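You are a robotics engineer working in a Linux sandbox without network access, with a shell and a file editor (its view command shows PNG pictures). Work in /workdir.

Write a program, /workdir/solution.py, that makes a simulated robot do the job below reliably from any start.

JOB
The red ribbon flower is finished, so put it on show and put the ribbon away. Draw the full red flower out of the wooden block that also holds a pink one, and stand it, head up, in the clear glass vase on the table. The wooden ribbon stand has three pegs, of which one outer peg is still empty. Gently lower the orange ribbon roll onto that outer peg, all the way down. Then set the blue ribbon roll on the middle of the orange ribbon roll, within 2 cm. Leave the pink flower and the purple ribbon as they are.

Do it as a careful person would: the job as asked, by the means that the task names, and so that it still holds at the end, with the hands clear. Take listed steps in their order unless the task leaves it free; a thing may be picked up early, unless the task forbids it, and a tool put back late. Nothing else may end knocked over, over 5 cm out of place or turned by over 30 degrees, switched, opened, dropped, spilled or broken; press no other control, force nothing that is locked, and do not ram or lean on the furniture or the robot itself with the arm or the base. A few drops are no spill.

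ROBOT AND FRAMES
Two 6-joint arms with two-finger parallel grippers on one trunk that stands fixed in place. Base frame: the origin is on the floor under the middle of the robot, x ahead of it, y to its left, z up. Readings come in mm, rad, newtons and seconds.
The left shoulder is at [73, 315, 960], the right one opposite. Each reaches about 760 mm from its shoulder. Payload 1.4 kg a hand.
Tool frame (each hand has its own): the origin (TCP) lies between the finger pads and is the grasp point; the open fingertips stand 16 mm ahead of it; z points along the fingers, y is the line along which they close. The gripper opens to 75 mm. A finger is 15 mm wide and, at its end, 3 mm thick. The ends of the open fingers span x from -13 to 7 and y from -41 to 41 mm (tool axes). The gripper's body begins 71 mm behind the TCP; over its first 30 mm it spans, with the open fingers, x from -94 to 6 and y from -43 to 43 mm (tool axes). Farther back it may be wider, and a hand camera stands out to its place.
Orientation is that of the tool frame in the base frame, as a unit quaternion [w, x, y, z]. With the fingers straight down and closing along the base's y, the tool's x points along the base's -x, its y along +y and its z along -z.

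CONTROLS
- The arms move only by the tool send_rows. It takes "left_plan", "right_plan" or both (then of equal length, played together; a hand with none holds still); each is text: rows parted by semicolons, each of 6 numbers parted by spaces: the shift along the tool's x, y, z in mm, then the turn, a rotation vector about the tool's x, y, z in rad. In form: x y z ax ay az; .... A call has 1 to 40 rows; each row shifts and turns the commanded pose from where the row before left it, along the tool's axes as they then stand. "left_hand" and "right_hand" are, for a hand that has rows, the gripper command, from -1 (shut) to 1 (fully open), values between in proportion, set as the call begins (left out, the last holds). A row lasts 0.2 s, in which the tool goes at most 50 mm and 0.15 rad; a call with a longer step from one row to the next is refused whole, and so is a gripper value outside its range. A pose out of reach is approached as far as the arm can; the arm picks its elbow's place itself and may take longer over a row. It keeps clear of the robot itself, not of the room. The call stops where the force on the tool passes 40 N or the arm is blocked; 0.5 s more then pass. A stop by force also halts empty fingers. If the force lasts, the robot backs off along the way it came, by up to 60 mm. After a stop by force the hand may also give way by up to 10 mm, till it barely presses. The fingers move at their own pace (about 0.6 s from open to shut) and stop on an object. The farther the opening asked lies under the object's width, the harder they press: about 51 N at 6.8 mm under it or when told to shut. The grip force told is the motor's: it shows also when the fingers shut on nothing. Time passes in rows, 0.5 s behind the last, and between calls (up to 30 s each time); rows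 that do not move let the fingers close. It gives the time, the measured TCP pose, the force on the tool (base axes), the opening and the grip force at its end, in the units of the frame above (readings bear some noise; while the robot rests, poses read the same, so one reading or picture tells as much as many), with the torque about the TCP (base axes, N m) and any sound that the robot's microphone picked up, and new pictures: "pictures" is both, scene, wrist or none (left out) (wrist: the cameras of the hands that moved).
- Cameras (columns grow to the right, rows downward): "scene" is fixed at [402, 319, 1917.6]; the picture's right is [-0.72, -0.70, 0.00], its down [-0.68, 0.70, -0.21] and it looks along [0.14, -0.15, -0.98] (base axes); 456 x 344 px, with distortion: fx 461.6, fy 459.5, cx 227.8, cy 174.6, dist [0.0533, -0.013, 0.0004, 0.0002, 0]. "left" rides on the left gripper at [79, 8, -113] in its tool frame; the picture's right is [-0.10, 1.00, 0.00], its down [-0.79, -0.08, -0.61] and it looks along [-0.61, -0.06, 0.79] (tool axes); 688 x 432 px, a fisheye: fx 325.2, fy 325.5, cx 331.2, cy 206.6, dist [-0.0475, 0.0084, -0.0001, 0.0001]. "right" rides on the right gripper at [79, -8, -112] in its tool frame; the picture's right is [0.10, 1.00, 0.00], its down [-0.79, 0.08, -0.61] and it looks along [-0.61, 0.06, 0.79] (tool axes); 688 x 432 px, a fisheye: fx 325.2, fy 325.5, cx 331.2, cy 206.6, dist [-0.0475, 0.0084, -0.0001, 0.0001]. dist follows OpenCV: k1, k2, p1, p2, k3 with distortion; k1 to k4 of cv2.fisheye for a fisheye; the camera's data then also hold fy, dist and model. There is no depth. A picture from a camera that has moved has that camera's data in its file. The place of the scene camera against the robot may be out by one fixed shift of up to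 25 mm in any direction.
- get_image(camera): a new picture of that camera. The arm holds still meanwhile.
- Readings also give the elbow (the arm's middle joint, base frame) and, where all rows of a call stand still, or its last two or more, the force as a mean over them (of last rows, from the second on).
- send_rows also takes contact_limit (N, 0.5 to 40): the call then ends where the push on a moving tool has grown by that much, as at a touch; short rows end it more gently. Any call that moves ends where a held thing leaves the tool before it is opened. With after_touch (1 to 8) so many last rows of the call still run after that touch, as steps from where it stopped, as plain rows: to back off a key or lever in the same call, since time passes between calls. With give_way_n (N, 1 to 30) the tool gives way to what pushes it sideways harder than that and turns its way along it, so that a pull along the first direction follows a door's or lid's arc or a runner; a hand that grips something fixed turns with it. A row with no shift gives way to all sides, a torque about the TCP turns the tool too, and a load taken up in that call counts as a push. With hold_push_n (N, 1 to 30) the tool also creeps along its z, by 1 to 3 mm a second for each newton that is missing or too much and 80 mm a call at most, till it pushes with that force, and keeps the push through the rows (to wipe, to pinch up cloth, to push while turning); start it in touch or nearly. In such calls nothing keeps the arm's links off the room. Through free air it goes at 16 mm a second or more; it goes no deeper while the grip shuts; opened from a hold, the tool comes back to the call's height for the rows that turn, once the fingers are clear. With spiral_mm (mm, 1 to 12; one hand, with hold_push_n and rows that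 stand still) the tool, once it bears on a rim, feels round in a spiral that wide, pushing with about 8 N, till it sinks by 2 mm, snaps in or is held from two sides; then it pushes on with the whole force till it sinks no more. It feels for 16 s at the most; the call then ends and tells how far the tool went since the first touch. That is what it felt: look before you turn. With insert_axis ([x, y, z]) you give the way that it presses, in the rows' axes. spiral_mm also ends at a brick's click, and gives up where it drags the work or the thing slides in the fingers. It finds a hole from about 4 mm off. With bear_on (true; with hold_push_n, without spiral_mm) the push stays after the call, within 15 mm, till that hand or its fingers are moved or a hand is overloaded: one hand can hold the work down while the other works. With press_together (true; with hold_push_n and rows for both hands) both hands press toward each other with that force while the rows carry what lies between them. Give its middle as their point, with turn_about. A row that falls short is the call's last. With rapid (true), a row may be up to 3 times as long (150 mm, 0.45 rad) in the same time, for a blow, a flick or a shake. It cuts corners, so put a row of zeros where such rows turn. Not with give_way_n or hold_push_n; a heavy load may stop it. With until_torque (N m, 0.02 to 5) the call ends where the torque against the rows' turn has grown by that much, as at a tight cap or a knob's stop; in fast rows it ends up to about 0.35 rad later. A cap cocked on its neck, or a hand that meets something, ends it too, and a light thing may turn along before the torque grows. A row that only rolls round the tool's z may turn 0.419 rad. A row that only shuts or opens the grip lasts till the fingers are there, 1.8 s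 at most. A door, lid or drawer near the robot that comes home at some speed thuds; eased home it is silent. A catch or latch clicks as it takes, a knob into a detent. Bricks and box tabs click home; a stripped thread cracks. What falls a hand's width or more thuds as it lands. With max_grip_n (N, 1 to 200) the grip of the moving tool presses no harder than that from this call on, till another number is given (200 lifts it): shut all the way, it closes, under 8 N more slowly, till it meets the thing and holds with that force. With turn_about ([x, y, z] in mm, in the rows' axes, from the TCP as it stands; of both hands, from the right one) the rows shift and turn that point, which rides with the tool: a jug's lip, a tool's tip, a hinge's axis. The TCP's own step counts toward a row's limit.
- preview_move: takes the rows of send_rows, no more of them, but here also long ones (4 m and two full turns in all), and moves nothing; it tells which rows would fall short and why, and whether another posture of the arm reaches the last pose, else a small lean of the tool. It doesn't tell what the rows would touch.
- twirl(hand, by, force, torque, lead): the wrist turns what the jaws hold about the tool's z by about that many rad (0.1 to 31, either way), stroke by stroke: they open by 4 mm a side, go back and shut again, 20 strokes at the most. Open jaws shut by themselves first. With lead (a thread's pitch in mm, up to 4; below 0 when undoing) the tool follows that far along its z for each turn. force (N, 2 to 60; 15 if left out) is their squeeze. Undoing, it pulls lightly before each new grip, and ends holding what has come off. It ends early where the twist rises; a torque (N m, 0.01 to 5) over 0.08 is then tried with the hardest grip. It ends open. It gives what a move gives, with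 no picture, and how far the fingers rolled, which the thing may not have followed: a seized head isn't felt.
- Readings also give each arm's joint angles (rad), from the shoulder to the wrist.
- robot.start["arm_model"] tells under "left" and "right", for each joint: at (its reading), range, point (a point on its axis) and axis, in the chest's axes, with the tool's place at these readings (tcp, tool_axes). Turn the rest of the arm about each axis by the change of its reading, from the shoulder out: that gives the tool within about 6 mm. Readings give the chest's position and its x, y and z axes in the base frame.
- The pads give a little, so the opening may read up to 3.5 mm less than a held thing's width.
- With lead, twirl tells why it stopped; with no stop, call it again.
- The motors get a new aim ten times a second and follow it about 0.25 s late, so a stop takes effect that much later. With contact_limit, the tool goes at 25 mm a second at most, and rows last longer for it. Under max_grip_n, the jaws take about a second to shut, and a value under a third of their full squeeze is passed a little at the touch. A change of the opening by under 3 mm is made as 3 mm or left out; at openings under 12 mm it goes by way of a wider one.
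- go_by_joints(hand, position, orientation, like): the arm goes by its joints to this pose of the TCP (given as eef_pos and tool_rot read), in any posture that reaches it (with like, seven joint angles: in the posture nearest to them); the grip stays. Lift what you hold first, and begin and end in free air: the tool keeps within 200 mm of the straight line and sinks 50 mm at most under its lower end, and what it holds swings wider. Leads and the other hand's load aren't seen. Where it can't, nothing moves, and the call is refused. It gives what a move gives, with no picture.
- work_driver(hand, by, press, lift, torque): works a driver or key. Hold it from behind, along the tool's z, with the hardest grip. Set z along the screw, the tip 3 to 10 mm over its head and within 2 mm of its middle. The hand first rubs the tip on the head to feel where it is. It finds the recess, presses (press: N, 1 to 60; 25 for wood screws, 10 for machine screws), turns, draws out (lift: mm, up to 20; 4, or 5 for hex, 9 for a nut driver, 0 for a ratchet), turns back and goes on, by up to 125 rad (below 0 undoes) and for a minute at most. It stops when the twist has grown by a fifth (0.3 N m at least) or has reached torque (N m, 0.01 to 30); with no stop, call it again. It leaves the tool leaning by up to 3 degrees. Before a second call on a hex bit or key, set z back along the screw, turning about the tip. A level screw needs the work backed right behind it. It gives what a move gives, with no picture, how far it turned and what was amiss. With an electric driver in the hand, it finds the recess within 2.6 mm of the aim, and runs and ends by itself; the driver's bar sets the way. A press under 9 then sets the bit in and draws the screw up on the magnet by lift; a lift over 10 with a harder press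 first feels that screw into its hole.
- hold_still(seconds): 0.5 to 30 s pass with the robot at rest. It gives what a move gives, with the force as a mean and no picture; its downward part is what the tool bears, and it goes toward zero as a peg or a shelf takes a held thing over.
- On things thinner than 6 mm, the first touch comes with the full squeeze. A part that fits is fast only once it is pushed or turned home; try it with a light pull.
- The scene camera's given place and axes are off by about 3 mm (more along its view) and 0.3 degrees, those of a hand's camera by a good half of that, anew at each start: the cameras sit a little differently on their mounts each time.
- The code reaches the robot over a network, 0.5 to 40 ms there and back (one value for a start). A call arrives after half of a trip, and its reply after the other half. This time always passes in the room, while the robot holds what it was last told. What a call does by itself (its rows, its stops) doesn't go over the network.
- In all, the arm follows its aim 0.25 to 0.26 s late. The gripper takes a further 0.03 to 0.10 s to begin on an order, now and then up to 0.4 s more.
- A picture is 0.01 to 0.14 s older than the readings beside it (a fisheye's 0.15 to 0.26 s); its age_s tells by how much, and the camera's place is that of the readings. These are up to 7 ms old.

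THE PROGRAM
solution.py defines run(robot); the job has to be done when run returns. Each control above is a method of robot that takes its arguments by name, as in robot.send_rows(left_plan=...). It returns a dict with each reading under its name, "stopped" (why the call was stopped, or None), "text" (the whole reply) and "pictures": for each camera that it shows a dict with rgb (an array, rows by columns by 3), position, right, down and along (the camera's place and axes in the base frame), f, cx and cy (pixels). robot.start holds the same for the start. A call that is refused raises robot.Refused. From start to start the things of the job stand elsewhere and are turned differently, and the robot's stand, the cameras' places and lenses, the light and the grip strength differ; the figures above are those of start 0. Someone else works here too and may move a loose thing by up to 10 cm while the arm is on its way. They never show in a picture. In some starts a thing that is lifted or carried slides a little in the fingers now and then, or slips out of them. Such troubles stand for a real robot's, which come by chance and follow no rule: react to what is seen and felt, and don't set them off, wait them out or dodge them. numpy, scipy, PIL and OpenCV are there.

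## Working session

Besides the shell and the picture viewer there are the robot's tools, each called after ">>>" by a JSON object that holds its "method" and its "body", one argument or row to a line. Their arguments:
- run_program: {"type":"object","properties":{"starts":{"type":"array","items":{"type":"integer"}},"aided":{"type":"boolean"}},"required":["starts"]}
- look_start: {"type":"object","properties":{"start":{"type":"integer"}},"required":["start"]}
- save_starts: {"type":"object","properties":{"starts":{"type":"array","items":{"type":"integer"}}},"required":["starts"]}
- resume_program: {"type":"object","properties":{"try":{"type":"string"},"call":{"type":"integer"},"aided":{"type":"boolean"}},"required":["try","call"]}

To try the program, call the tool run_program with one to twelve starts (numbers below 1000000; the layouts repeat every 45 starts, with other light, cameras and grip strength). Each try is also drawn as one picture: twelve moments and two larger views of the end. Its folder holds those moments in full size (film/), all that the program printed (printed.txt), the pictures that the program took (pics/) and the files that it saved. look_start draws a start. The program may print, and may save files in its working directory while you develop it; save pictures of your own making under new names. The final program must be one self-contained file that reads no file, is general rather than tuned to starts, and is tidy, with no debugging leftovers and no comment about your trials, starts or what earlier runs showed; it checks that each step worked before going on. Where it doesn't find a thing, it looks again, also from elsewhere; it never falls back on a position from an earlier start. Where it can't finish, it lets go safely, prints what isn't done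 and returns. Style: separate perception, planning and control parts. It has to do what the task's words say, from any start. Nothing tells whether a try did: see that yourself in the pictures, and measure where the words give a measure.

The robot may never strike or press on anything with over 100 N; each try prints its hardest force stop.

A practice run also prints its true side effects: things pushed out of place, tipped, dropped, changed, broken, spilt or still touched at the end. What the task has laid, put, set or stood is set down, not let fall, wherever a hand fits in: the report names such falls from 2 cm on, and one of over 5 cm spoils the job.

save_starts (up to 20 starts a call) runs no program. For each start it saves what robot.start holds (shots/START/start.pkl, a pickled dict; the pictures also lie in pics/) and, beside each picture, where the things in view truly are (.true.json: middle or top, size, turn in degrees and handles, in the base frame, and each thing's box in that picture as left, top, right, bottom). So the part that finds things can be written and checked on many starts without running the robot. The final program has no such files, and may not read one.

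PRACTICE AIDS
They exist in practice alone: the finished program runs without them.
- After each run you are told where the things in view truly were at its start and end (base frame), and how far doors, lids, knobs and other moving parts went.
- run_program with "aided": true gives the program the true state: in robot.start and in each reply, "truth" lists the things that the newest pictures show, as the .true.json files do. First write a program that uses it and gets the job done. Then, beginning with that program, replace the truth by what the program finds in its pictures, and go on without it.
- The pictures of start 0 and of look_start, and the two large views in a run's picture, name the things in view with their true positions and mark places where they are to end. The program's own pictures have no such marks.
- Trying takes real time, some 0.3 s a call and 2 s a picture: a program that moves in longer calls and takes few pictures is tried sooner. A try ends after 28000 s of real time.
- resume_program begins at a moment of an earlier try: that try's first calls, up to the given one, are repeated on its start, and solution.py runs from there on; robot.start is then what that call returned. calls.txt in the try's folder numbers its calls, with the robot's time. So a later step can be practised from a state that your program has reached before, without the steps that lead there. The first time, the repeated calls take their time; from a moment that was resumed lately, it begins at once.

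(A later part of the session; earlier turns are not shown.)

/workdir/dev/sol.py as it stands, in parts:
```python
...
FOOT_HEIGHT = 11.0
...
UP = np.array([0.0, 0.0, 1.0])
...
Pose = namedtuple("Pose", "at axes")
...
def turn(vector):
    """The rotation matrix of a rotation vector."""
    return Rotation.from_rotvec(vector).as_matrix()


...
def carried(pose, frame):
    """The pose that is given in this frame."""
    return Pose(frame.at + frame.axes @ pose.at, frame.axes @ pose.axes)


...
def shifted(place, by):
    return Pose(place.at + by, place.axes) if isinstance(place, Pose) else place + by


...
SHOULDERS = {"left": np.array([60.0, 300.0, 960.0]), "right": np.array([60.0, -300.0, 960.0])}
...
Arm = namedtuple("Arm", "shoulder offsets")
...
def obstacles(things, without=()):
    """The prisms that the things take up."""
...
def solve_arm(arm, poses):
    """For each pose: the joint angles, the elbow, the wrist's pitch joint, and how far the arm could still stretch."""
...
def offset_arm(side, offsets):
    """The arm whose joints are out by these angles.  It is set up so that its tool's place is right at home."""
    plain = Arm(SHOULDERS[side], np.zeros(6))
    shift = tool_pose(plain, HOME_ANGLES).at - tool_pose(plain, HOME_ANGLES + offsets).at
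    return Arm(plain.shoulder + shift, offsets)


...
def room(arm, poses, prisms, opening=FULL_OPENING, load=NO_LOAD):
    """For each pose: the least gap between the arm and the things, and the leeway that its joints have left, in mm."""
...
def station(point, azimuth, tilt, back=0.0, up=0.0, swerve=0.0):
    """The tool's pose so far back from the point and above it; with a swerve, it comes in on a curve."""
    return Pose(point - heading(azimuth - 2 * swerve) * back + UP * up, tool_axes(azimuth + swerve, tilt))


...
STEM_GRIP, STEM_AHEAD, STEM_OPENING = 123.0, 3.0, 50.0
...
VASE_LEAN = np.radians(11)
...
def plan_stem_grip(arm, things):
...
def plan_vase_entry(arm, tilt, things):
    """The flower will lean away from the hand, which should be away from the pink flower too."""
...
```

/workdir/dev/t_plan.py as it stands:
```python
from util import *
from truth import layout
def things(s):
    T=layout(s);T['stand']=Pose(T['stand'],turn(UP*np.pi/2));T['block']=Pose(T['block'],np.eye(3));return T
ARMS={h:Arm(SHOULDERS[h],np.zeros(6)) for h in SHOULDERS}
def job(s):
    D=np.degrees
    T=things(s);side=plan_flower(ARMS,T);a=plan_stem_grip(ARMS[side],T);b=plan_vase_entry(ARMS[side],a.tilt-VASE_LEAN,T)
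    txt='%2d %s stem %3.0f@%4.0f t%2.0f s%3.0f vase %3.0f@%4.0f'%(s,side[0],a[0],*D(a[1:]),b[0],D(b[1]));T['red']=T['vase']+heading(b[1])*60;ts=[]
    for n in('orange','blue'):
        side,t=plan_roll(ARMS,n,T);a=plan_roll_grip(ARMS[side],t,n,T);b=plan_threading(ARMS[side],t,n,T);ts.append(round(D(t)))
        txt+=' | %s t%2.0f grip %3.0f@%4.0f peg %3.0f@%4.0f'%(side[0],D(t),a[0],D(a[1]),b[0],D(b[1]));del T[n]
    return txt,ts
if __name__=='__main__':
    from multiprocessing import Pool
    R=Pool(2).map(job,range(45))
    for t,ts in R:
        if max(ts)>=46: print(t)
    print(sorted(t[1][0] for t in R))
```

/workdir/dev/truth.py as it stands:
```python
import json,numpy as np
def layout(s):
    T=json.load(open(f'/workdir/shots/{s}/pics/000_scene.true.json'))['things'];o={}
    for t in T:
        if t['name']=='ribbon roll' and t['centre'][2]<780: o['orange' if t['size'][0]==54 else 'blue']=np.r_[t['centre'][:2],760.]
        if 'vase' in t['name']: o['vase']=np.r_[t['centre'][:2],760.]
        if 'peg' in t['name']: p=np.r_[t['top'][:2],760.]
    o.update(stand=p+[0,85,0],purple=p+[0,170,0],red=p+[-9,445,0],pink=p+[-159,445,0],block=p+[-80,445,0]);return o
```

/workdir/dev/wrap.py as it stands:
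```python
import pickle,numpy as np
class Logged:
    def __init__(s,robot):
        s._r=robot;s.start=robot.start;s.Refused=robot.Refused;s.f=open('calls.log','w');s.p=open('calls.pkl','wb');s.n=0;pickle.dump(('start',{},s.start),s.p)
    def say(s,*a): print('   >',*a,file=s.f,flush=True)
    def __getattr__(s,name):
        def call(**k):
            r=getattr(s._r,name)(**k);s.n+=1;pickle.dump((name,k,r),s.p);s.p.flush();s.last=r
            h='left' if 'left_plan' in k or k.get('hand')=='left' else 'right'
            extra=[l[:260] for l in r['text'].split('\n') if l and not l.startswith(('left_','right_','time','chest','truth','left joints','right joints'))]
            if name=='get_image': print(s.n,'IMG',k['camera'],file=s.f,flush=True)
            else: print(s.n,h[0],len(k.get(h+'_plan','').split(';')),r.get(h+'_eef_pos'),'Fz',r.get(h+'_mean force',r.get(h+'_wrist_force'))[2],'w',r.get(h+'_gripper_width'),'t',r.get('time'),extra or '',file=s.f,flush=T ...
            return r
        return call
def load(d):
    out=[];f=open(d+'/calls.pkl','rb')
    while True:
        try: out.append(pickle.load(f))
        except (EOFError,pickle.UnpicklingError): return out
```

```bash
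cd /workdir && cat dev/t_plan2.py | head -60; cat dev/fake.py; ls dev; grep -h "plan_flower" runs/03[578]*/calls.log | sort | uniq -c; grep -l "leant on" runs/*/calls.log
```

```text
from t_plan import *
if __name__=='__main__':
    from multiprocessing import Pool
    for t,ts in Pool(2).map(job,range(45)): print(t)
"""kinematic stand-in with perfect perception"""
import sys,time; sys.path.insert(0,'/workdir/dev')
import sol
from sol import *
from truth import layout
import pickle
np.set_printoptions(precision=1,suppress=True,linewidth=200)
START=pickle.load(open('/workdir/shots/0/start.pkl','rb'))
class V: origin=np.zeros(3);axes=np.eye(3)
class Fake:
    Refused=ValueError
    def __init__(s,seed,jiggle=False):
        T=layout(seed%45);T['stand']=Pose(T['stand'],turn(UP*np.pi/2));T['block']=Pose(T['block'],np.eye(3));s.T=T
        rng=np.random.default_rng(seed)
        if jiggle:
            for _ in range(50):
                n=rng.choice(['vase','orange','blue']);p=T[n]+heading(rng.uniform(0,6.28))*rng.uniform(40,100)
                ok=p[0]>T['stand'].at[0]-195+45
                for pr in obstacles(T,[n]):
                    if np.linalg.norm(np.maximum(np.abs((p-pr.pose.at)@pr.pose.axes[:,:2])-pr.half,0))-pr.radius<38+20 and pr.low==0: ok=False
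                if ok: T[n]=p;s.moved=n;break
        s.start=dict(START);s.r=dict(START);s.r['stopped']=None;s.rows=0;s.worst=[];s.held={};s.open={'left':75,'right':75};s.label=''
    def pose(s,h):
        w,x,y,z=s.r[h+'_tool_rot'];return Pose(np.array(s.r[h+'_eef_pos'],float),Rotation.from_quat([x,y,z,w]).as_matrix())
    def send_rows(s,**k):
        h='left' if 'left_plan' in k else 'right';p=s.pose(h);s.r=dict(s.r,text='')
        if h+'_hand' in k:
            o=(k[h+'_hand']+1)/2*75;s.open[h]=o
            if h in s.held and o>5:
                n,rel=s.held.pop(h);q=carried(rel,p)
                if n=='red': s.T[n]=s.T['vase']+unit(at_height(p.axes[:,2],0))*55
                else: s.T.pop(n,None)
            elif o==0:
                n=min(('red','orange','blue'),key=lambda n:level_distance(s.T[n],p.at) if n in s.T else 1e9)
                s.held[h]=n,relative(Pose(s.T.pop(n),np.eye(3)),p);s.open[h]={'red':1,'orange':54,'blue':55}[n]
            s.r[h+'_gripper_width']=s.open[h]
        for row in k[h+'_plan'].split(';'):
            v=np.array(row.split(),float);s.rows+=1
            assert np.linalg.norm(v[:3])<=50 and np.linalg.norm(v[3:])<=0.15,v
            q=Pose(p.at+p.axes@v[:3],p.axes@turn(v[3:]));one=Pose(q.at[None],q.axes[None])
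            T={n:x for n,x in s.T.items() if not(n in('red','orange','blue') and level_distance(x,q.at)<60) and not (n=='vase' and level_distance(x,q.at)<80 and 'red' not in s.T or n=='vase' and level_distance(x,q.at)<80 and level_distance(x,s.T['red'])<70)}
            g,l=room(Arm(SHOULDERS[h],np.zeros(6)),one,obstacles(T,['peg'] if level_distance(peg_foot(s.T['stand']),q.at)<50 else []),s.open[h])
            s.worst.append((g[0],l[0],s.label))
            if l[0]<-9 and s.rows>1: s.r['text']='out of reach';s.oor=s.label;break
            p=q
        x,y,z,w=Rotation.from_matrix(p.axes).as_quat();s.r[h+'_eef_pos']=p.at;s.r[h+'_tool_rot']=[w,x,y,z];return s.r
    def get_image(s,camera): return {'pictures':{camera:None}}
def go(seed,jiggle):
    f=Fake(seed,jiggle);msgs=[]
    sol.View=lambda p:V();sol.survey=lambda v:dict(f.T)
    def fn(v,g,o,sp):
        if o is sol.rim_outline: return Fit(f.T['vase'],np.eye(3),1)
        return Fit(*f.T['block' if o is sol.block_outline else 'stand'],1)
    sol.fit_near=fn;sol.find_glass=lambda v,r:r;sol.find_stem=lambda v,a,b,sp:(a,b);sol.find_vase=lambda *a:f.T['vase'];sol.find_head=lambda v,n,*a:f.T.get(n)
    sol.find_roll=lambda v,n,*a,**k:f.T.get(n);sol.fit_held_roll=sol.fit_roll=lambda v,n,g,*a:Fit(g.at,g.axes,1)
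    sol.find_head_over_vase=lambda v,p:f.T.get('red');sol.rests_on_peg=sol.purple_is_in_place=lambda *a:True
    sol.print=lambda *a:msgs.append(' '.join(map(str,a)))
    def ti(s,*a): msgs.append('T:'+f.label+':'+a[0]);Exception.__init__(s,*a)
    sol.Trouble.__init__=ti
    go.f=f;t=time.time();sol.run(f)
    g=min(f.worst);l=min(f.worst[30:] or f.worst,key=lambda w:w[1])
    return '%3d %-6s rows %d cpu %.0f gap %.0f %s leeway %.0f %s %s'%(seed,getattr(f,'moved',''),f.rows,time.time()-t,g[0],g[2],l[1],l[2],msgs or ''),g[0]<3 or l[1]<0 or bool(msgs)
def label(o,n):
    fn=getattr(o,n)
    def g(*a,**k):
        old=go.f.label;go.f.label=old+'/'+n[:9]
        try: return fn(*a,**k)
        finally: go.f.label=old
    setattr(o,n,g)
for n in 'draw_flower stand_flower locate_stand pick_roll'.split(): label(sol,n)
for n in 'travel park'.split(): label(sol.Table,n)
label(sol.Threading,'run')
def job(a): return go(*a)
if __name__=='__main__':
    from multiprocessing import Pool
    seeds=eval(sys.argv[1]);j=len(sys.argv)>2
    for txt,bad in Pool(2).imap(job,[(s,j) for s in seeds]):
        if bad or len(seeds)<6: print(txt,flush=True)
__pycache__
base.py
bias.py
bias2.py
build.sh
c1.py
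c2.py
c3.py
cal.pkl
calib_roll.py
crop.py
devsol.py
devsol_stub_backup.py
drift.py
e1.py
e2.py
e3.py
ed.py
fake.py
faults.json
faults.py
final_039.py
fit0.py
fit1.py
fits.pkl
fr.py
g1.py
glass.pkl
held.pkl
hooks.py
j0.py
j1.py
j2.py
j3.py
j4.py
j5.py
je.pkl
je.py
kin0.py
lg.sh
misses.py
mk_glass.py
mk_held.py
mm.py
mont.py
moved.py
moves.json
o1.py
o2.py
ov.py
q.py
q2.py
q3.py
q4.py
r1.py
replay.py
safe_solution.py
show.sh
slides.py
sol.py
sups.py
t_body.py
t_body_an.py
t_glass.py
t_held.py
t_lev.py
t_lev2.py
t_plan.py
t_plan2.py
t_pre.py
t_pre2.py
t_prelift.py
t_purple.py
t_rim.py
t_rim2.py
t_rim3.py
t_roll.py
t_scene.py
t_stand.py
t_stand2.py
t_state.py
t_tw.py
t_yaw.py
thr.pkl
thr.py
thr_mk.py
thr_s.pkl
thr_t.py
thr_t2.py
tr.py
truth.py
tv.py
util.py
vs.py
wrap.py
x_cal.py
x_hop.py
z1.py
z2.py
z3.py
z4.py
     32    > plan_flower left
      2    > plan_flower right
runs/040_start9044/calls.log
```

```bash
cd /workdir && cat > dev/f1.py <<'E'
import sys; sys.path.insert(0,'/workdir/dev')
import sol
from sol import *
from truth import layout
np.set_printoptions(precision=1,suppress=True,linewidth=200)
def things(n):
    T=layout(n);T['stand']=Pose(T['stand'],turn(UP*np.pi/2));T['block']=Pose(T['block'],np.eye(3));return T
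def job(n):
    T=things(n);out='%2d red %s vase %s'%(n,T['red'][:2],T['vase'][:2])
    for side in SHOULDERS:
        arm=Arm(SHOULDERS[side],np.zeros(6))
        g=plan_stem_grip(arm,T);v=plan_vase_entry(arm,g.tilt-VASE_LEAN,T)
        p=station(T['red']+UP*(FOOT_HEIGHT+STEM_GRIP),np.array([g.azimuth]),g.tilt,STEM_AHEAD)
        gap,lee=room(arm,p,obstacles(T,['red']),STEM_OPENING)
        out+=' | %s grip %5.1f az %4.0f t %2.0f sw %3.0f gap %3.0f lee %4.0f vase %5.1f az %4.0f'%(side[0],g.merit,np.degrees(g.azimuth),np.degrees(g.tilt),np.degrees(g.swerve),gap[0],lee[0],v.merit,np.degrees(v.azimuth))
    return out
if __name__=='__main__':
    from multiprocessing import Pool
    for t in Pool(2).map(job,[n for n in range(45)]): print(t)
E
OMP_NUM_THREADS=1 python dev/f1.py; grep -H "plan_flower right" runs/*/calls.log | cut -d/ -f2 | uniq | tr '\n' ' '
```

```text
 0 red [671. 480.] vase [564. 234.] | l grip  16.6 az   52 t 90 sw   0 gap  22 lee  118 vase  27.8 az  -28 | r grip -353.3 az   52 t 93 sw   0 gap  12 lee -326 vase  -9.0 az   47
 1 red [571. 180.] vase [522.  49.] | l grip  22.1 az  -61 t 90 sw   0 gap  32 lee   68 vase  27.0 az   13 | r grip  -4.7 az   40 t 90 sw   0 gap   7 lee  106 vase  28.1 az   37
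 2 red [621. 330.] vase [641. 175.] | l grip  18.8 az  -57 t 93 sw  10 gap  26 lee   37 vase  27.1 az   -6 | r grip -132.7 az   48 t 93 sw   0 gap  17 lee -105 vase -49.3 az   39
 3 red [621. 230.] vase [631. 123.] | l grip  22.1 az  -58 t 93 sw   0 gap  26 lee   60 vase  26.4 az   16 | r grip   0.9 az   43 t 93 sw   0 gap  -1 lee    2 vase  22.5 az   37
 4 red [521. 330.] vase [551. 219.] | l grip  14.5 az  -53 t 90 sw  10 gap  23 lee   34 vase  27.7 az   18 | r grip -19.2 az   54 t 93 sw   0 gap   4 lee  -11 vase  19.8 az   47
 5 red [521. 130.] vase [485.   7.] | l grip  22.2 az  -68 t 90 sw   0 gap  32 lee   50 vase  26.4 az   16 | r grip  -5.2 az  112 t 90 sw -10 gap  11 lee   11 vase  28.0 az   24
 6 red [671. 380.] vase [524. 219.] | l grip  17.9 az  -56 t 93 sw  10 gap  25 lee   32 vase  26.4 az   23 | r grip -238.5 az   48 t 93 sw   0 gap   0 lee -211 vase  27.1 az   48
 7 red [671. 280.] vase [668. 173.] | l grip  21.7 az  -59 t 93 sw   0 gap  26 lee   54 vase  26.6 az   18 | r grip -131.0 az   44 t 93 sw   0 gap  -4 lee -104 vase -84.6 az   38
 8 red [621. 130.] vase [622.  17.] | l grip  22.6 az  -59 t 93 sw   0 gap  26 lee   67 vase  25.9 az   18 | r grip   1.1 az   43 t 90 sw   0 gap   2 lee   96 vase  28.1 az   29
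 9 red [671. 280.] vase [531.  92.] | l grip  21.7 az  -59 t 93 sw   0 gap  26 lee   54 vase  26.9 az   -6 | r grip -131.0 az   44 t 93 sw   0 gap   1 lee -104 vase  27.1 az   40
10 red [571. 480.] vase [491. 365.] | l grip  -1.3 az  -44 t 93 sw  10 gap   7 lee   24 vase  26.2 az   48 | r grip -265.9 az   57 t 93 sw   0 gap -35 lee -239 vase -117.6 az   57
11 red [521. 330.] vase [465. 178.] | l grip  14.5 az  -53 t 90 sw  10 gap  23 lee   34 vase  27.0 az   25 | r grip -20.1 az   51 t 93 sw   0 gap   5 lee  -12 vase  27.1 az   44
12 red [671. 280.] vase [557. 133.] | l grip  21.7 az  -59 t 93 sw   0 gap  26 lee   54 vase  26.9 az   -1 | r grip -131.0 az   44 t 93 sw   0 gap   3 lee -104 vase  27.1 az   41
13 red [671. 280.] vase [564.  55.] | l grip  21.7 az  -59 t 93 sw   0 gap  26 lee   54 vase  27.1 az  -26 | r grip -131.0 az   44 t 93 sw   0 gap  13 lee -104 vase  27.1 az   35
14 red [671. 280.] vase [581. 121.] | l grip  21.7 az  -59 t 93 sw   0 gap  26 lee   54 vase  27.1 az  -10 | r grip -131.0 az   44 t 93 sw   0 gap   8 lee -104 vase  27.1 az   39
15 red [571. 280.] vase [547. 161.] | l grip  18.2 az  -62 t 90 sw  10 gap  32 lee   30 vase  27.4 az   17 | r grip  -6.0 az   49 t 90 sw   0 gap   1 lee   -2 vase  28.1 az   43
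16 red [521. 330.] vase [424. 230.] | l grip  14.5 az  -53 t 90 sw  10 gap  23 lee   34 vase  19.8 az   43 | r grip -29.5 az   63 t 93 sw   0 gap -16 lee  -15 vase  22.5 az   47
17 red [521. 330.] vase [471. 213.] | l grip  14.5 az  -53 t 90 sw  10 gap  23 lee   34 vase  27.0 az   30 | r grip -26.7 az   45 t 93 sw   0 gap -13 lee  -15 vase  27.1 az   51
18 red [571. 280.] vase [433.  82.] | l grip  18.2 az  -62 t 90 sw  10 gap  32 lee   30 vase  26.2 az   15 | r grip   2.3 az   46 t 93 sw   0 gap   0 lee   -0 vase  27.1 az   46
19 red [571. 280.] vase [554. 158.] | l grip  18.2 az  -62 t 90 sw  10 gap  32 lee   30 vase  27.6 az   14 | r grip  -5.3 az   40 t 93 sw   0 gap   6 lee   -4 vase  27.1 az   43
20 red [571. 180.] vase [429. -37.] | l grip  22.1 az  -61 t 90 sw   0 gap  32 lee   68 vase  27.4 az  -21 | r grip  18.6 az   82 t 87 sw   0 gap  31 lee   33 vase  25.8 az   65
21 red [471. 280.] vase [353. 169.] | l grip  14.7 az  -57 t 87 sw  10 gap  28 lee   37 vase -32.4 az   30 | r grip  22.9 az   91 t 93 sw   0 gap  26 lee   31 vase  16.5 az   49
22 red [471. 280.] vase [390. 182.] | l grip  14.7 az  -57 t 87 sw  10 gap  28 lee   37 vase  20.0 az   34 | r grip   5.0 az   97 t 93 sw   0 gap  10 lee   10 vase  25.0 az   59
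23 red [571. 280.] vase [458. 150.] | l grip  18.2 az  -62 t 90 sw  10 gap  32 lee   30 vase  26.1 az   24 | r grip -24.9 az   34 t 93 sw   0 gap  -0 lee  -11 vase  27.1 az   49
24 red [621. 230.] vase [548. 123.] | l grip  22.1 az  -58 t 93 sw   0 gap  26 lee   60 vase  23.6 az   34 | r grip -23.7 az   34 t 93 sw   0 gap -14 lee   -2 vase  27.1 az   50
25 red [671. 280.] vase [526. 105.] | l grip  21.7 az  -59 t 93 sw   0 gap  26 lee   54 vase  26.8 az   -2 | r grip -131.0 az   44 t 93 sw   0 gap   0 lee -104 vase  27.1 az   41
26 red [671. 380.] vase [572. 154.] | l grip  17.9 az  -56 t 93 sw  10 gap  25 lee   32 vase  27.1 az  -16 | r grip -238.5 az   48 t 93 sw   0 gap  17 lee -211 vase  27.1 az   42
27 red [621. 330.] vase [667. 235.] | l grip  18.8 az  -57 t 93 sw  10 gap  26 lee   37 vase  26.8 az   18 | r grip -132.7 az   48 t 93 sw   0 gap   9 lee -105 vase -141.8 az   41
28 red [621. 230.] vase [615.  76.] | l grip  22.1 az  -58 t 93 sw   0 gap  26 lee   60 vase  26.9 az   -4 | r grip   4.8 az   43 t 93 sw   0 gap  13 lee    2 vase  27.1 az   34
29 red [521. 330.] vase [561. 200.] | l grip  15.1 az   52 t 90 sw   0 gap  22 lee   34 vase  27.8 az   10 | r grip -19.2 az   54 t 93 sw   0 gap  22 lee  -11 vase  23.9 az   42
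30 red [671. 280.] vase [540.  52.] | l grip  21.7 az  -59 t 93 sw   0 gap  26 lee   54 vase  27.1 az  -27 | r grip -131.0 az   44 t 93 sw   0 gap  13 lee -104 vase  27.1 az   36
31 red [671. 280.] vase [667. 166.] | l grip  21.7 az  -59 t 93 sw   0 gap  26 lee   54 vase  26.7 az   15 | r grip -131.0 az   44 t 93 sw   0 gap  -0 lee -104 vase -76.5 az   38
32 red [521. 330.] vase [450. 166.] | l grip  14.5 az  -53 t 90 sw  10 gap  23 lee   34 vase  27.0 az   23 | r grip -20.1 az   51 t 93 sw   0 gap   7 lee  -12 vase  27.1 az   44
33 red [621. 330.] vase [537. 215.] | l grip  18.8 az  -57 t 93 sw  10 gap  26 lee   37 vase  25.5 az   38 | r grip -132.7 az   48 t 93 sw   0 gap -30 lee -105 vase  26.4 az   47
34 red [671. 280.] vase [617. 160.] | l grip  21.7 az  -59 t 93 sw   0 gap  26 lee   54 vase  26.3 az   22 | r grip -131.0 az   44 t 93 sw   0 gap -11 lee -104 vase  11.8 az   40
35 red [571. 280.] vase [578. 139.] | l grip  18.2 az  -62 t 90 sw  10 gap  32 lee   30 vase  27.8 az    4 | r grip   2.9 az   49 t 93 sw   0 gap  18 lee    0 vase  27.1 az   40
36 red [671. 280.] vase [516. 103.] | l grip  21.7 az  -59 t 93 sw   0 gap  26 lee   54 vase  26.8 az    1 | r grip -131.0 az   44 t 93 sw   0 gap   0 lee -104 vase  27.1 az   41
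37 red [521. 330.] vase [407. 166.] | l grip  14.5 az  -53 t 90 sw  10 gap  23 lee   34 vase  22.9 az   27 | r grip -29.8 az   45 t 93 sw  10 gap   3 lee  -15 vase  27.1 az   53
38 red [521. 330.] vase [426. 190.] | l grip  14.5 az  -53 t 90 sw  10 gap  23 lee   34 vase  25.4 az   28 | r grip -32.2 az   42 t 93 sw   0 gap   4 lee  -18 vase  27.1 az   53
39 red [521. 230.] vase [463.  87.] | l grip  19.3 az  -63 t 90 sw  10 gap  32 lee   46 vase  27.3 az    8 | r grip   0.5 az   94 t 93 sw -10 gap  10 lee   11 vase  27.1 az   44
40 red [571. 280.] vase [567. 143.] | l grip  18.2 az  -62 t 90 sw  10 gap  32 lee   30 vase  27.8 az    7 | r grip   2.9 az   49 t 93 sw   0 gap  16 lee    0 vase  27.1 az   41
41 red [621. 230.] vase [510. 120.] | l grip  22.1 az  -58 t 93 sw   0 gap  26 lee   60 vase  21.0 az   32 | r grip -27.1 az   61 t 93 sw  10 gap  -4 lee  -14 vase  24.0 az   40
42 red [571. 380.] vase [448. 264.] | l grip  12.5 az  -54 t 90 sw  10 gap  22 lee   20 vase  23.7 az   37 | r grip -143.2 az   53 t 93 sw   0 gap  -1 lee -116 vase  24.6 az   37
43 red [621. 230.] vase [622. 101.] | l grip  22.1 az  -58 t 93 sw   0 gap  26 lee   60 vase  26.7 az    8 | r grip   4.8 az   43 t 93 sw   0 gap  12 lee    2 vase  27.1 az   36
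44 red [521. 330.] vase [374. 117.] | l grip  14.5 az  -53 t 90 sw  10 gap  23 lee   34 vase   0.3 az   27 | r grip -19.2 az   54 t 93 sw   0 gap   0 lee  -11 vase  26.1 az   47
020_start21 022_start66 035_start4521 037_start4566 040_start9044 
```

```bash
cd /workdir && cat > dev/f2.py <<'E'
from f1 import *
def show(n,side,tilt,shift=(0,0,0)):
    T={k:shifted(v,np.array(shift,float)) for k,v in things(n).items()};arm=Arm(SHOULDERS[side],np.zeros(6))
    st=[(-VASE_AHEAD, up) for up in (VASE_HOVER, VASE_HOVER / 2, 0)] + [(30, 10), (70, 20)]
    pr=obstacles(T,['red','vase']);pt=T['vase']+UP*VASE_HEIGHT
    az=np.radians(np.arange(-120,70,8.))
    print(n,side,'tilt',tilt);print('az      ',np.degrees(az).round().astype(int))
    for s in st:
        p=station(pt,az,np.radians(tilt),*s);g,l=room(arm,p,pr,STEM_OPENING)
        ang=solve_arm(arm,p)[0];j=np.minimum(ang-JOINT_LOW,JOINT_HIGH-ang).argmin(1)
        print(s,'\n gap    ',g.round().astype(int),'\n lee    ',l.round().astype(int),'\n j',j)
show(44,'left',79);show(21,'left',79)
E
cd dev && OMP_NUM_THREADS=1 python f2.py
```

```text
44 left tilt 79
az       [-120 -112 -104  -96  -88  -80  -72  -64  -56  -48  -40  -32  -24  -16   -8    0    8   16   24   32   40   48   56   64]
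(-4.0, 153.0) 
 gap     [ 56  42  30  23  21  25  33  46  61  77  94 111 122 119 116 115 116 119 125 133 141 143 145 148] 
 lee     [-184 -142  -73   30   39   62   90   73   61   53   47   45   46   50   57   68   82   74   48   32  -25 -116 -167 -203] 
 j [3 3 3 4 4 4 2 2 2 2 2 2 2 2 2 2 2 4 4 4 3 3 3 3]
(-4.0, 76.5) 
 gap     [ 52  38  28  22  21  23  30  42  57  75  84  86  78  73  70  69  70  73  78  86  95 106 109 105] 
 lee     [-131  -97  -32   30   39   62   48   31   17    7    1   -2   -1    4   12   24   40   61   48   32   15  -74 -119 -147] 
 j [5 5 5 4 4 4 2 2 2 2 2 2 2 2 2 2 2 2 4 4 5 5 5 3]
(-4.0, 0) 
 gap     [ 35  15  -1 -13 -16 -10   3  21  41  51  51  51  51  51  51  51  51  51  51  51  51  51  40  31] 
 lee     [-131  -97  -32   30   39   48   25    7   -7  -18  -25  -28  -26  -21  -12    0   16   37   48   32   15  -74 -119 -144] 
 j [5 5 5 4 4 2 2 2 2 2 2 2 2 2 2 2 2 2 4 4 5 5 5 5]
(30, 10) 
 gap     [ 27   4 -21 -42 -48 -36 -13  12  38  55  58  45  35  27  23  21  23  27  35  45  58  61  60  49] 
 lee     [-146 -123  -84   -7   31   44   21   -4  -23  -38  -48  -52  -50  -43  -30  -13    9   39   34   31  -56 -108 -137 -155] 
 j [5 5 5 5 4 4 2 2 2 2 2 2 2 2 2 2 2 2 4 4 5 5 5 5]
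(70, 20) 
 gap     [ 20   1 -21 -41 -41 -38 -13   6  25  46  27  11  -2 -11 -17 -19 -17 -11  -2  11  27  47  68  71] 
 lee     [-158 -143 -119  -79   -2   31   30   -9  -36  -57  -70  -76  -74  -64  -46  -22   11   35   31  -51 -105 -134 -152 -168] 
 j [5 5 5 5 5 4 2 2 2 2 2 2 2 2 2 2 2 4 4 5 5 5 5 3]
21 left tilt 79
az       [-120 -112 -104  -96  -88  -80  -72  -64  -56  -48  -40  -32  -24  -16   -8    0    8   16   24   32   40   48   56   64]
(-4.0, 153.0) 
 gap     [ 26  11  -5 -21 -25 -25 -25 -25 -25 -14   2  18  33  48  60  60  61  60  59  59  59  59  60  61] 
 lee     [-184 -160 -127  -74   30   36   57   67   51   40   33   29   27   29   33   40   51   67   56   36   27  -75 -128 -160] 
 j [3 3 3 3 3 4 4 2 2 2 2 2 2 2 2 2 2 2 4 4 3 3 3 3]
(-4.0, 76.5) 
 gap     [ -6  -7  -8 -17 -26 -26 -26 -26 -25 -10  -6  -6  -5  -1   5  11  18  24  26  30  32  32  34  36] 
 lee     [-154 -135 -105  -49   31   36   45   20    2  -11  -19  -25  -26  -25  -19  -10    2   20   45   36   31  -50 -106 -136] 
 j [5 5 5 5 4 4 2 2 2 2 2 2 2 2 2 2 2 2 2 4 4 5 5 5]
(-4.0, 0) 
 gap     [-11 -20 -29 -37 -41 -49 -51 -42 -39 -34 -25 -16  -6   0   6  12  19  27  35  42  50  51  51  51] 
 lee     [-154 -135 -105  -49   31   36   15   -9  -27  -41  -52  -59  -61  -59  -52  -41  -27   -9   16   36   31  -50 -106 -136] 
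 j [5 5 5 5 4 4 2 2 2 2 2 2 2 2 2 2 2 2 2 4 4 5 5 5]
(30, 10) 
 gap     [-17 -22 -37 -51 -53 -67 -71 -61 -51 -44 -29 -22 -11   0   2   0   2   6  14  24  37  52  61  61] 
 lee     [-164 -150 -131  -99  -39   30   33   -8  -35  -55  -70  -80  -83  -79  -70  -55  -35   -8   34   30  -41  -99 -131 -151] 
 j [5 5 5 5 5 4 2 2 2 2 2 2 2 2 2 2 2 2 2 4 5 5 5 5]
(70, 20) 
 gap     [ -5 -21 -26 -40 -49 -60 -61 -55 -44 -32 -26 -14 -23 -23 -23 -23 -23 -23 -23 -10   6  26  47  63] 
 lee     [-172 -162 -150 -131 -102  -49   31   18  -30  -61  -81  -91  -93  -91  -81  -61  -30   19   31  -51 -103 -132 -150 -163] 
 j [5 5 5 5 5 5 4 2 2 2 2 2 2 2 2 2 2 2 4 5 5 5 5 5]
```

```bash
cd /workdir && cat > dev/f3.py <<'E'
import sys; sys.path.insert(0,'/workdir/dev')
from sol import *
from wrap import load
np.set_printoptions(precision=1,suppress=True,linewidth=220)
def rp(r,h):
    w,x,y,z=r[h+'_tool_rot'];return Pose(np.array(r[h+'_eef_pos'],float),Rotation.from_quat([x,y,z,w]).as_matrix())
C=load(sys.argv[1]);h=sys.argv[2];a,b=int(sys.argv[3]),int(sys.argv[4]);cmd=rp(C[0][2],h);arm=offset_arm(h,np.zeros(6))
def d(p):
    an,_,wr,st=solve_arm(arm,Pose(p.at[None],p.axes[None]))
    return '%s t%5.1f az%5.1f st%5.1f wz %.0f'%(p.at,np.degrees(np.arccos(-p.axes[2,2])),np.degrees(np.arctan2(p.axes[1,2],p.axes[0,2])),st[0],wr[0,2])
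for i,(n,k,r) in enumerate(C):
    if n=='send_rows' and h+'_plan' in k:
        for row in k[h+'_plan'].split(';'):
            v=np.array(row.split(),float);cmd=carried(Pose(v[:3],turn(v[3:])),cmd)
        if a<=i<=b: print(i,'cmd',d(cmd),'| read',d(rp(r,h)),np.degrees(r[h+'_joint angles'])[[1,3,4]])
E
python dev/f3.py runs/040_start9044 right 10 35; python - <<'E'
import sys; sys.path.insert(0,'/workdir/dev')
from wrap import load
C=load('/workdir/runs/040_start9044')
print([l for l in C[29][2]['text'].split('\n') if not l.startswith(('left_','right_'))]); print(C[29][2].keys()); print(C[34][2]['text'][-900:])
E
```

```text
10 cmd [453.  199.9 895. ] t 55.0 az 80.9 st 29.9 wz 1074 | read [455.2 199.8 904.2] t 55.2 az 80.1 st 28.3 wz 1083 [54.4 56.4 19.1]
12 cmd [453.  199.9 895. ] t 55.0 az 80.9 st 29.9 wz 1074 | read [454.8 199.8 904. ] t 55.3 az 80.4 st 28.4 wz 1082 [54.4 56.5 19.1]
13 cmd [470.1 265.3 906.7] t 95.4 az 56.0 st 72.6 wz 928 | read [470.5 264.2 913.5] t 95.4 az 55.8 st 73.8 wz 935 [ 61.7  78.8 -56. ]
15 cmd [494.  299.8 900.2] t 95.4 az 56.2 st 30.4 wz 921 | read [494.4 298.9 912.9] t 96.4 az 56.0 st 31.8 wz 930 [ 71.8  58.6 -46.9]
16 cmd [494.  299.6 894.9] t 94.5 az 56.1 st 30.1 wz 920 | read [494.4 299.2 910. ] t 95.9 az 56.1 st 31.3 wz 929 [ 72.   58.3 -46.2]
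18 cmd [505.9 317.9 892. ] t 94.0 az 56.0 st  8.0 wz 919 | read [507.3 317.9 903.1] t 95.0 az 56.1 st  8.1 wz 926 [ 80.2  41.8 -37.1]
19 cmd [505.  317.6 895.7] t 94.4 az 56.0 st  9.2 wz 921 | read [507.4 318.  903.3] t 95.0 az 56.2 st  8.0 wz 926 [ 80.2  41.7 -37. ]
20 cmd [504.1 317.3 898.4] t 94.6 az 55.8 st 10.2 wz 923 | read [507.3 316.3 901.6] t 94.9 az 55.7 st  9.4 wz 925 [ 79.8  42.8 -37.5]
21 cmd [503.4 318.2 902.3] t 95.0 az 55.9 st 10.2 wz 925 | read [506.4 316.7 901.1] t 94.8 az 55.6 st  9.6 wz 925 [ 79.7  43.  -37.5]
22 cmd [503.4 318.7 905.9] t 95.5 az 56.2 st 10.1 wz 927 | read [506.4 316.8 902.2] t 95.0 az 55.8 st  9.6 wz 925 [ 79.7  43.1 -37.8]
23 cmd [503.3 319.1 908.9] t 95.7 az 56.3 st 10.0 wz 929 | read [506.3 316.7 901.8] t 94.9 az 55.9 st  9.6 wz 925 [ 79.7  43.2 -37.8]
24 cmd [503.3 319.5 911.5] t 96.0 az 56.3 st  9.8 wz 930 | read [506.2 316.7 901.8] t 94.9 az 55.9 st  9.7 wz 925 [ 79.6  43.3 -37.8]
25 cmd [503.3 319.9 914.2] t 96.2 az 56.4 st  9.7 wz 932 | read [506.2 316.9 903.5] t 95.0 az 55.8 st  9.7 wz 926 [ 79.6  43.1 -37.7]
26 cmd [503.3 320.2 916. ] t 96.4 az 56.5 st  9.5 wz 933 | read [506.4 317.4 905.3] t 95.3 az 55.9 st  9.3 wz 927 [ 79.6  43.  -37.9]
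28 cmd [509.2 329.3 917.9] t 99.1 az 56.6 st -1.4 wz 923 | read [512.2 328.1 930.7] t100.2 az 56.3 st -1.6 wz 931 [ 85.   30.6 -35.9]
29 cmd [509.4 327.8 896.8] t 97.6 az 56.3 st -1.7 wz 909 | read [512.3 328.5 930.9] t100.7 az 56.1 st -2.0 wz 930 [ 85.5  30.  -36.1]
30 cmd [509.2 326.2 880.2] t 97.0 az 56.2 st -2.1 wz 895 | read [512.9 329.6 932. ] t101.4 az 56.1 st -3.4 wz 928 [ 86.8  27.6 -35.8]
31 cmd [508.7 323.9 862.9] t 95.8 az 56.2 st -2.0 wz 882 | read [512.8 329.7 934.1] t102.2 az 56.1 st -3.6 wz 926 [ 87.2  27.1 -36.5]
32 cmd [508.2 321.7 846.7] t 94.9 az 56.1 st -2.4 wz 870 | read [513.4 329.1 934.7] t102.5 az 56.2 st -3.6 wz 926 [ 87.4  27.  -36.9]
33 cmd [507.3 319.9 830.2] t 94.6 az 56.0 st -3.3 wz 855 | read [514.1 329.4 939.5] t104.2 az 56.1 st -4.8 wz 923 [ 88.5  25.2 -37.9]
34 cmd [506.1 317.9 814.1] t 94.9 az 55.9 st -4.9 wz 837 | read [515.5 328.7 962.7] t108.0 az 55.9 st -6.1 wz 930 [ 89.6  21.3 -38.8]
35 cmd [506.1 317.9 814.1] t 94.9 az 55.9 st -4.9 wz 837 | read [508.3 334.  953.2] t107.1 az 57.1 st -6.2 wz 925 [ 90.5  20.8 -38.3]
['time: 45.8', "right joints allow a turn about the tool's z of: [0.698, -1.047]", 'the right forearm leant on something, up to 4 N', 'chest position: [-0.2, 0.1, 960.1]', 'chest axes: [[1.0, 0.0, 0.0001], [0.0, 1.0, 0.0001], [-0.0001, -0.0001, 1.0]]']
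dict_keys(['stopped', 'text', 'time', 'left_eef_pos', 'left_tool_rot', 'left_wrist_force', 'left_wrist_torque', 'left_gripper_width', 'left_grasp_force', 'left_joint angles', 'left_elbow', 'right_eef_pos', 'right_tool_rot', 'right_wrist_force', 'right_wrist_torque', 'right_gripper_width', 'right_grasp_force', 'right_joint angles', 'right_elbow', "right joints allow a turn about the tool's z of", 'the right forearm leant on something, up to 4 N', 'chest position', 'chest axes', 'pictures'])
26, 0.001]
left_wrist_force: [-0.6, -0.1, -0.4]
left_wrist_torque: [0.02, 0.03, 0.0]
left_gripper_width: 75.2
left_grasp_force: 0.1
left_joint angles: [-0.805, 0.084, 0.0, 1.578, 1.482, 1.573, -0.028]
left_elbow: [89.1, 330.0, 1223.2]
right_eef_pos: [515.5, 328.7, 962.7]
right_tool_rot: [0.71, -0.27, 0.522, 0.387]
right_wrist_force: [-5.1, -6.6, 4.4]
right_wrist_torque: [0.16, -0.07, 0.05]
right_gripper_width: 49.6
right_grasp_force: 0.1
right_joint angles: [0.934, 1.564, 0.0, 0.372, -0.677, 1.529, 0.035]
right_elbow: [229.0, -71.9, 962.1]
right joints allow a turn about the tool's z of: [0.349, -0.524]
the right forearm leant on something, up to 19 N
chest position: [-0.1, 0.1, 960.1]
chest axes: [[1.0, 0.0, 0.0], [0.0, 1.0, 0.0], [0.0, 0.0, 1.0]]
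stops so far: 1
stopped in row 3 (right hand): the arm was blocked (forearm on something outside); the commanded pose is now the measured one
```

```bash
cd /workdir && cat > dev/f4.py <<'E'
import sys,glob; sys.path.insert(0,'/workdir/dev')
from sol import *
from wrap import load
np.set_printoptions(precision=1,suppress=True,linewidth=220)
def rp(r,h):
    w,x,y,z=r[h+'_tool_rot'];return Pose(np.array(r[h+'_eef_pos'],float),Rotation.from_quat([x,y,z,w]).as_matrix())
def job(d):
    C=load(d);out={}
    # phase labels from the log
    ph={};cur='start'
    for l in open(d+'/calls.log'):
        if l.startswith('   > =='): cur=l.split()[2]
        elif l[0].isdigit(): ph[int(l.split()[0])]=cur
    for h in('left','right'):
        cmd=rp(C[0][2],h)
        for i,(n,k,r) in enumerate(C):
            if n=='send_rows' and h+'_plan' in k:
                for row in k[h+'_plan'].split(';'):
                    v=np.array(row.split(),float);cmd=carried(Pose(v[:3],turn(v[3:])),cmd)
                if 'out of reach' in r['text'] or r['stopped']: cmd=rp(r,h)
                e=rp(r,h).at-cmd.at;p=ph.get(i)
                if np.linalg.norm(e)>out.get(p,(0,))[0]: out[p]=(np.linalg.norm(e),e,i,d[-13:])
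    return out
if __name__=='__main__':
    from multiprocessing import Pool
    R=Pool(2).map(job,sorted(glob.glob('/workdir/runs/03[578]_*')))
    for p in 'draw_flower locate_rim locate_stand pick_roll come_over_peg line_up slide_down'.split():
        v=sorted((r[p] for r in R if p in r),key=lambda x:-x[0]);print(p,'median %.0f'%v[len(v)//2][0],[('%.0f'%a,e,i,d) for a,e,i,d in v[:3]])
E
OMP_NUM_THREADS=1 python dev/f4.py; grep -h "offs" runs/03[578]*/calls.log | tr -d '[]>' | awk '{for(i=2;i<=7;i++){s[i]+=$i*$i; if($i>m[i])m[i]=$i; if(-$i>m[i])m[i]=-$i};n++} END{for(i=2;i<=7;i++)printf "%.1f(%.1f) ",sqrt(s[i]/n),m[i]}'; cat dev/truth.py; cat dev/ed.py
```

```text
draw_flower median 10 [('17', array([  2.3,  -2. , -17.2]), 24, '035_start4521'), ('15', array([  1.4,  -2.2, -14.7]), 24, '037_start4566'), ('15', array([ -3.7,  -2.2, -13.9]), 17, '037_start4558')]
locate_rim median 8 [('17', array([ 3.7,  0.2, 16.6]), 37, '037_start4528'), ('16', array([ 4.4, -0.5, 15.3]), 38, '038_start4540'), ('13', array([ 4.4, -1.4, 12.6]), 34, '037_start4525')]
locate_stand median 6 [('8', array([-5.4, -4.5,  3.8]), 128, '037_start4545'), ('8', array([-0.1, -1.9,  7.4]), 89, '035_start4510'), ('8', array([-5.9, -4.4,  1.5]), 154, '038_start4543')]
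pick_roll median 11 [('20', array([ 2.7, 16.6, 11.5]), 105, '035_start4521'), ('19', array([ -1.5,   6.9, -17.8]), 57, '037_start4545'), ('16', array([ -3.5,  -3.8, -15. ]), 104, '037_start4551')]
come_over_peg median 6 [('12', array([-6.6, -6.8,  7.9]), 148, '037_start4545'), ('12', array([ 0.2,  0.4, 11.7]), 109, '038_start4540'), ('9', array([-1.5, -1.1,  8.7]), 116, '035_start4518')]
line_up median 8 [('12', array([2.9, 6.1, 9.7]), 91, '037_start4545'), ('11', array([ 0.3,  1.4, 10.7]), 108, '037_start4551'), ('10', array([ 0.2,  1.7, 10.2]), 124, '037_start4530')]
slide_down median 12 [('19', array([ 8. ,  3.7, 16.9]), 71, '037_start4545'), ('17', array([ 5.8,  2.6, 15.3]), 84, '035_start4513'), ('16', array([ 5.7,  1.6, 14.7]), 72, '037_start4531')]
0.5(1.4) 0.6(1.8) 0.4(1.4) 2.0(4.8) 1.5(3.9) 2.2(4.5) import json,numpy as np
def layout(s):
    T=json.load(open(f'/workdir/shots/{s}/pics/000_scene.true.json'))['things'];o={}
    for t in T:
        if t['name']=='ribbon roll' and t['centre'][2]<780: o['orange' if t['size'][0]==54 else 'blue']=np.r_[t['centre'][:2],760.]
        if 'vase' in t['name']: o['vase']=np.r_[t['centre'][:2],760.]
        if 'peg' in t['name']: p=np.r_[t['top'][:2],760.]
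    o.update(stand=p+[0,85,0],purple=p+[0,170,0],red=p+[-9,445,0],pink=p+[-159,445,0],block=p+[-80,445,0]);return o
def sub(f,a,b,n=1):
    f='/workdir/'+f;s=open(f).read();assert s.count(a)==n or (n==0 and a in s),(f,a,s.count(a));open(f,'w').write(s.replace(a,b))
def between(f,a,b,new):
    f='/workdir/'+f;s=open(f).read();i=s.index(a);j=s.index(b,i) if b else len(s);open(f,'w').write(s[:i]+new+s[j:])
```

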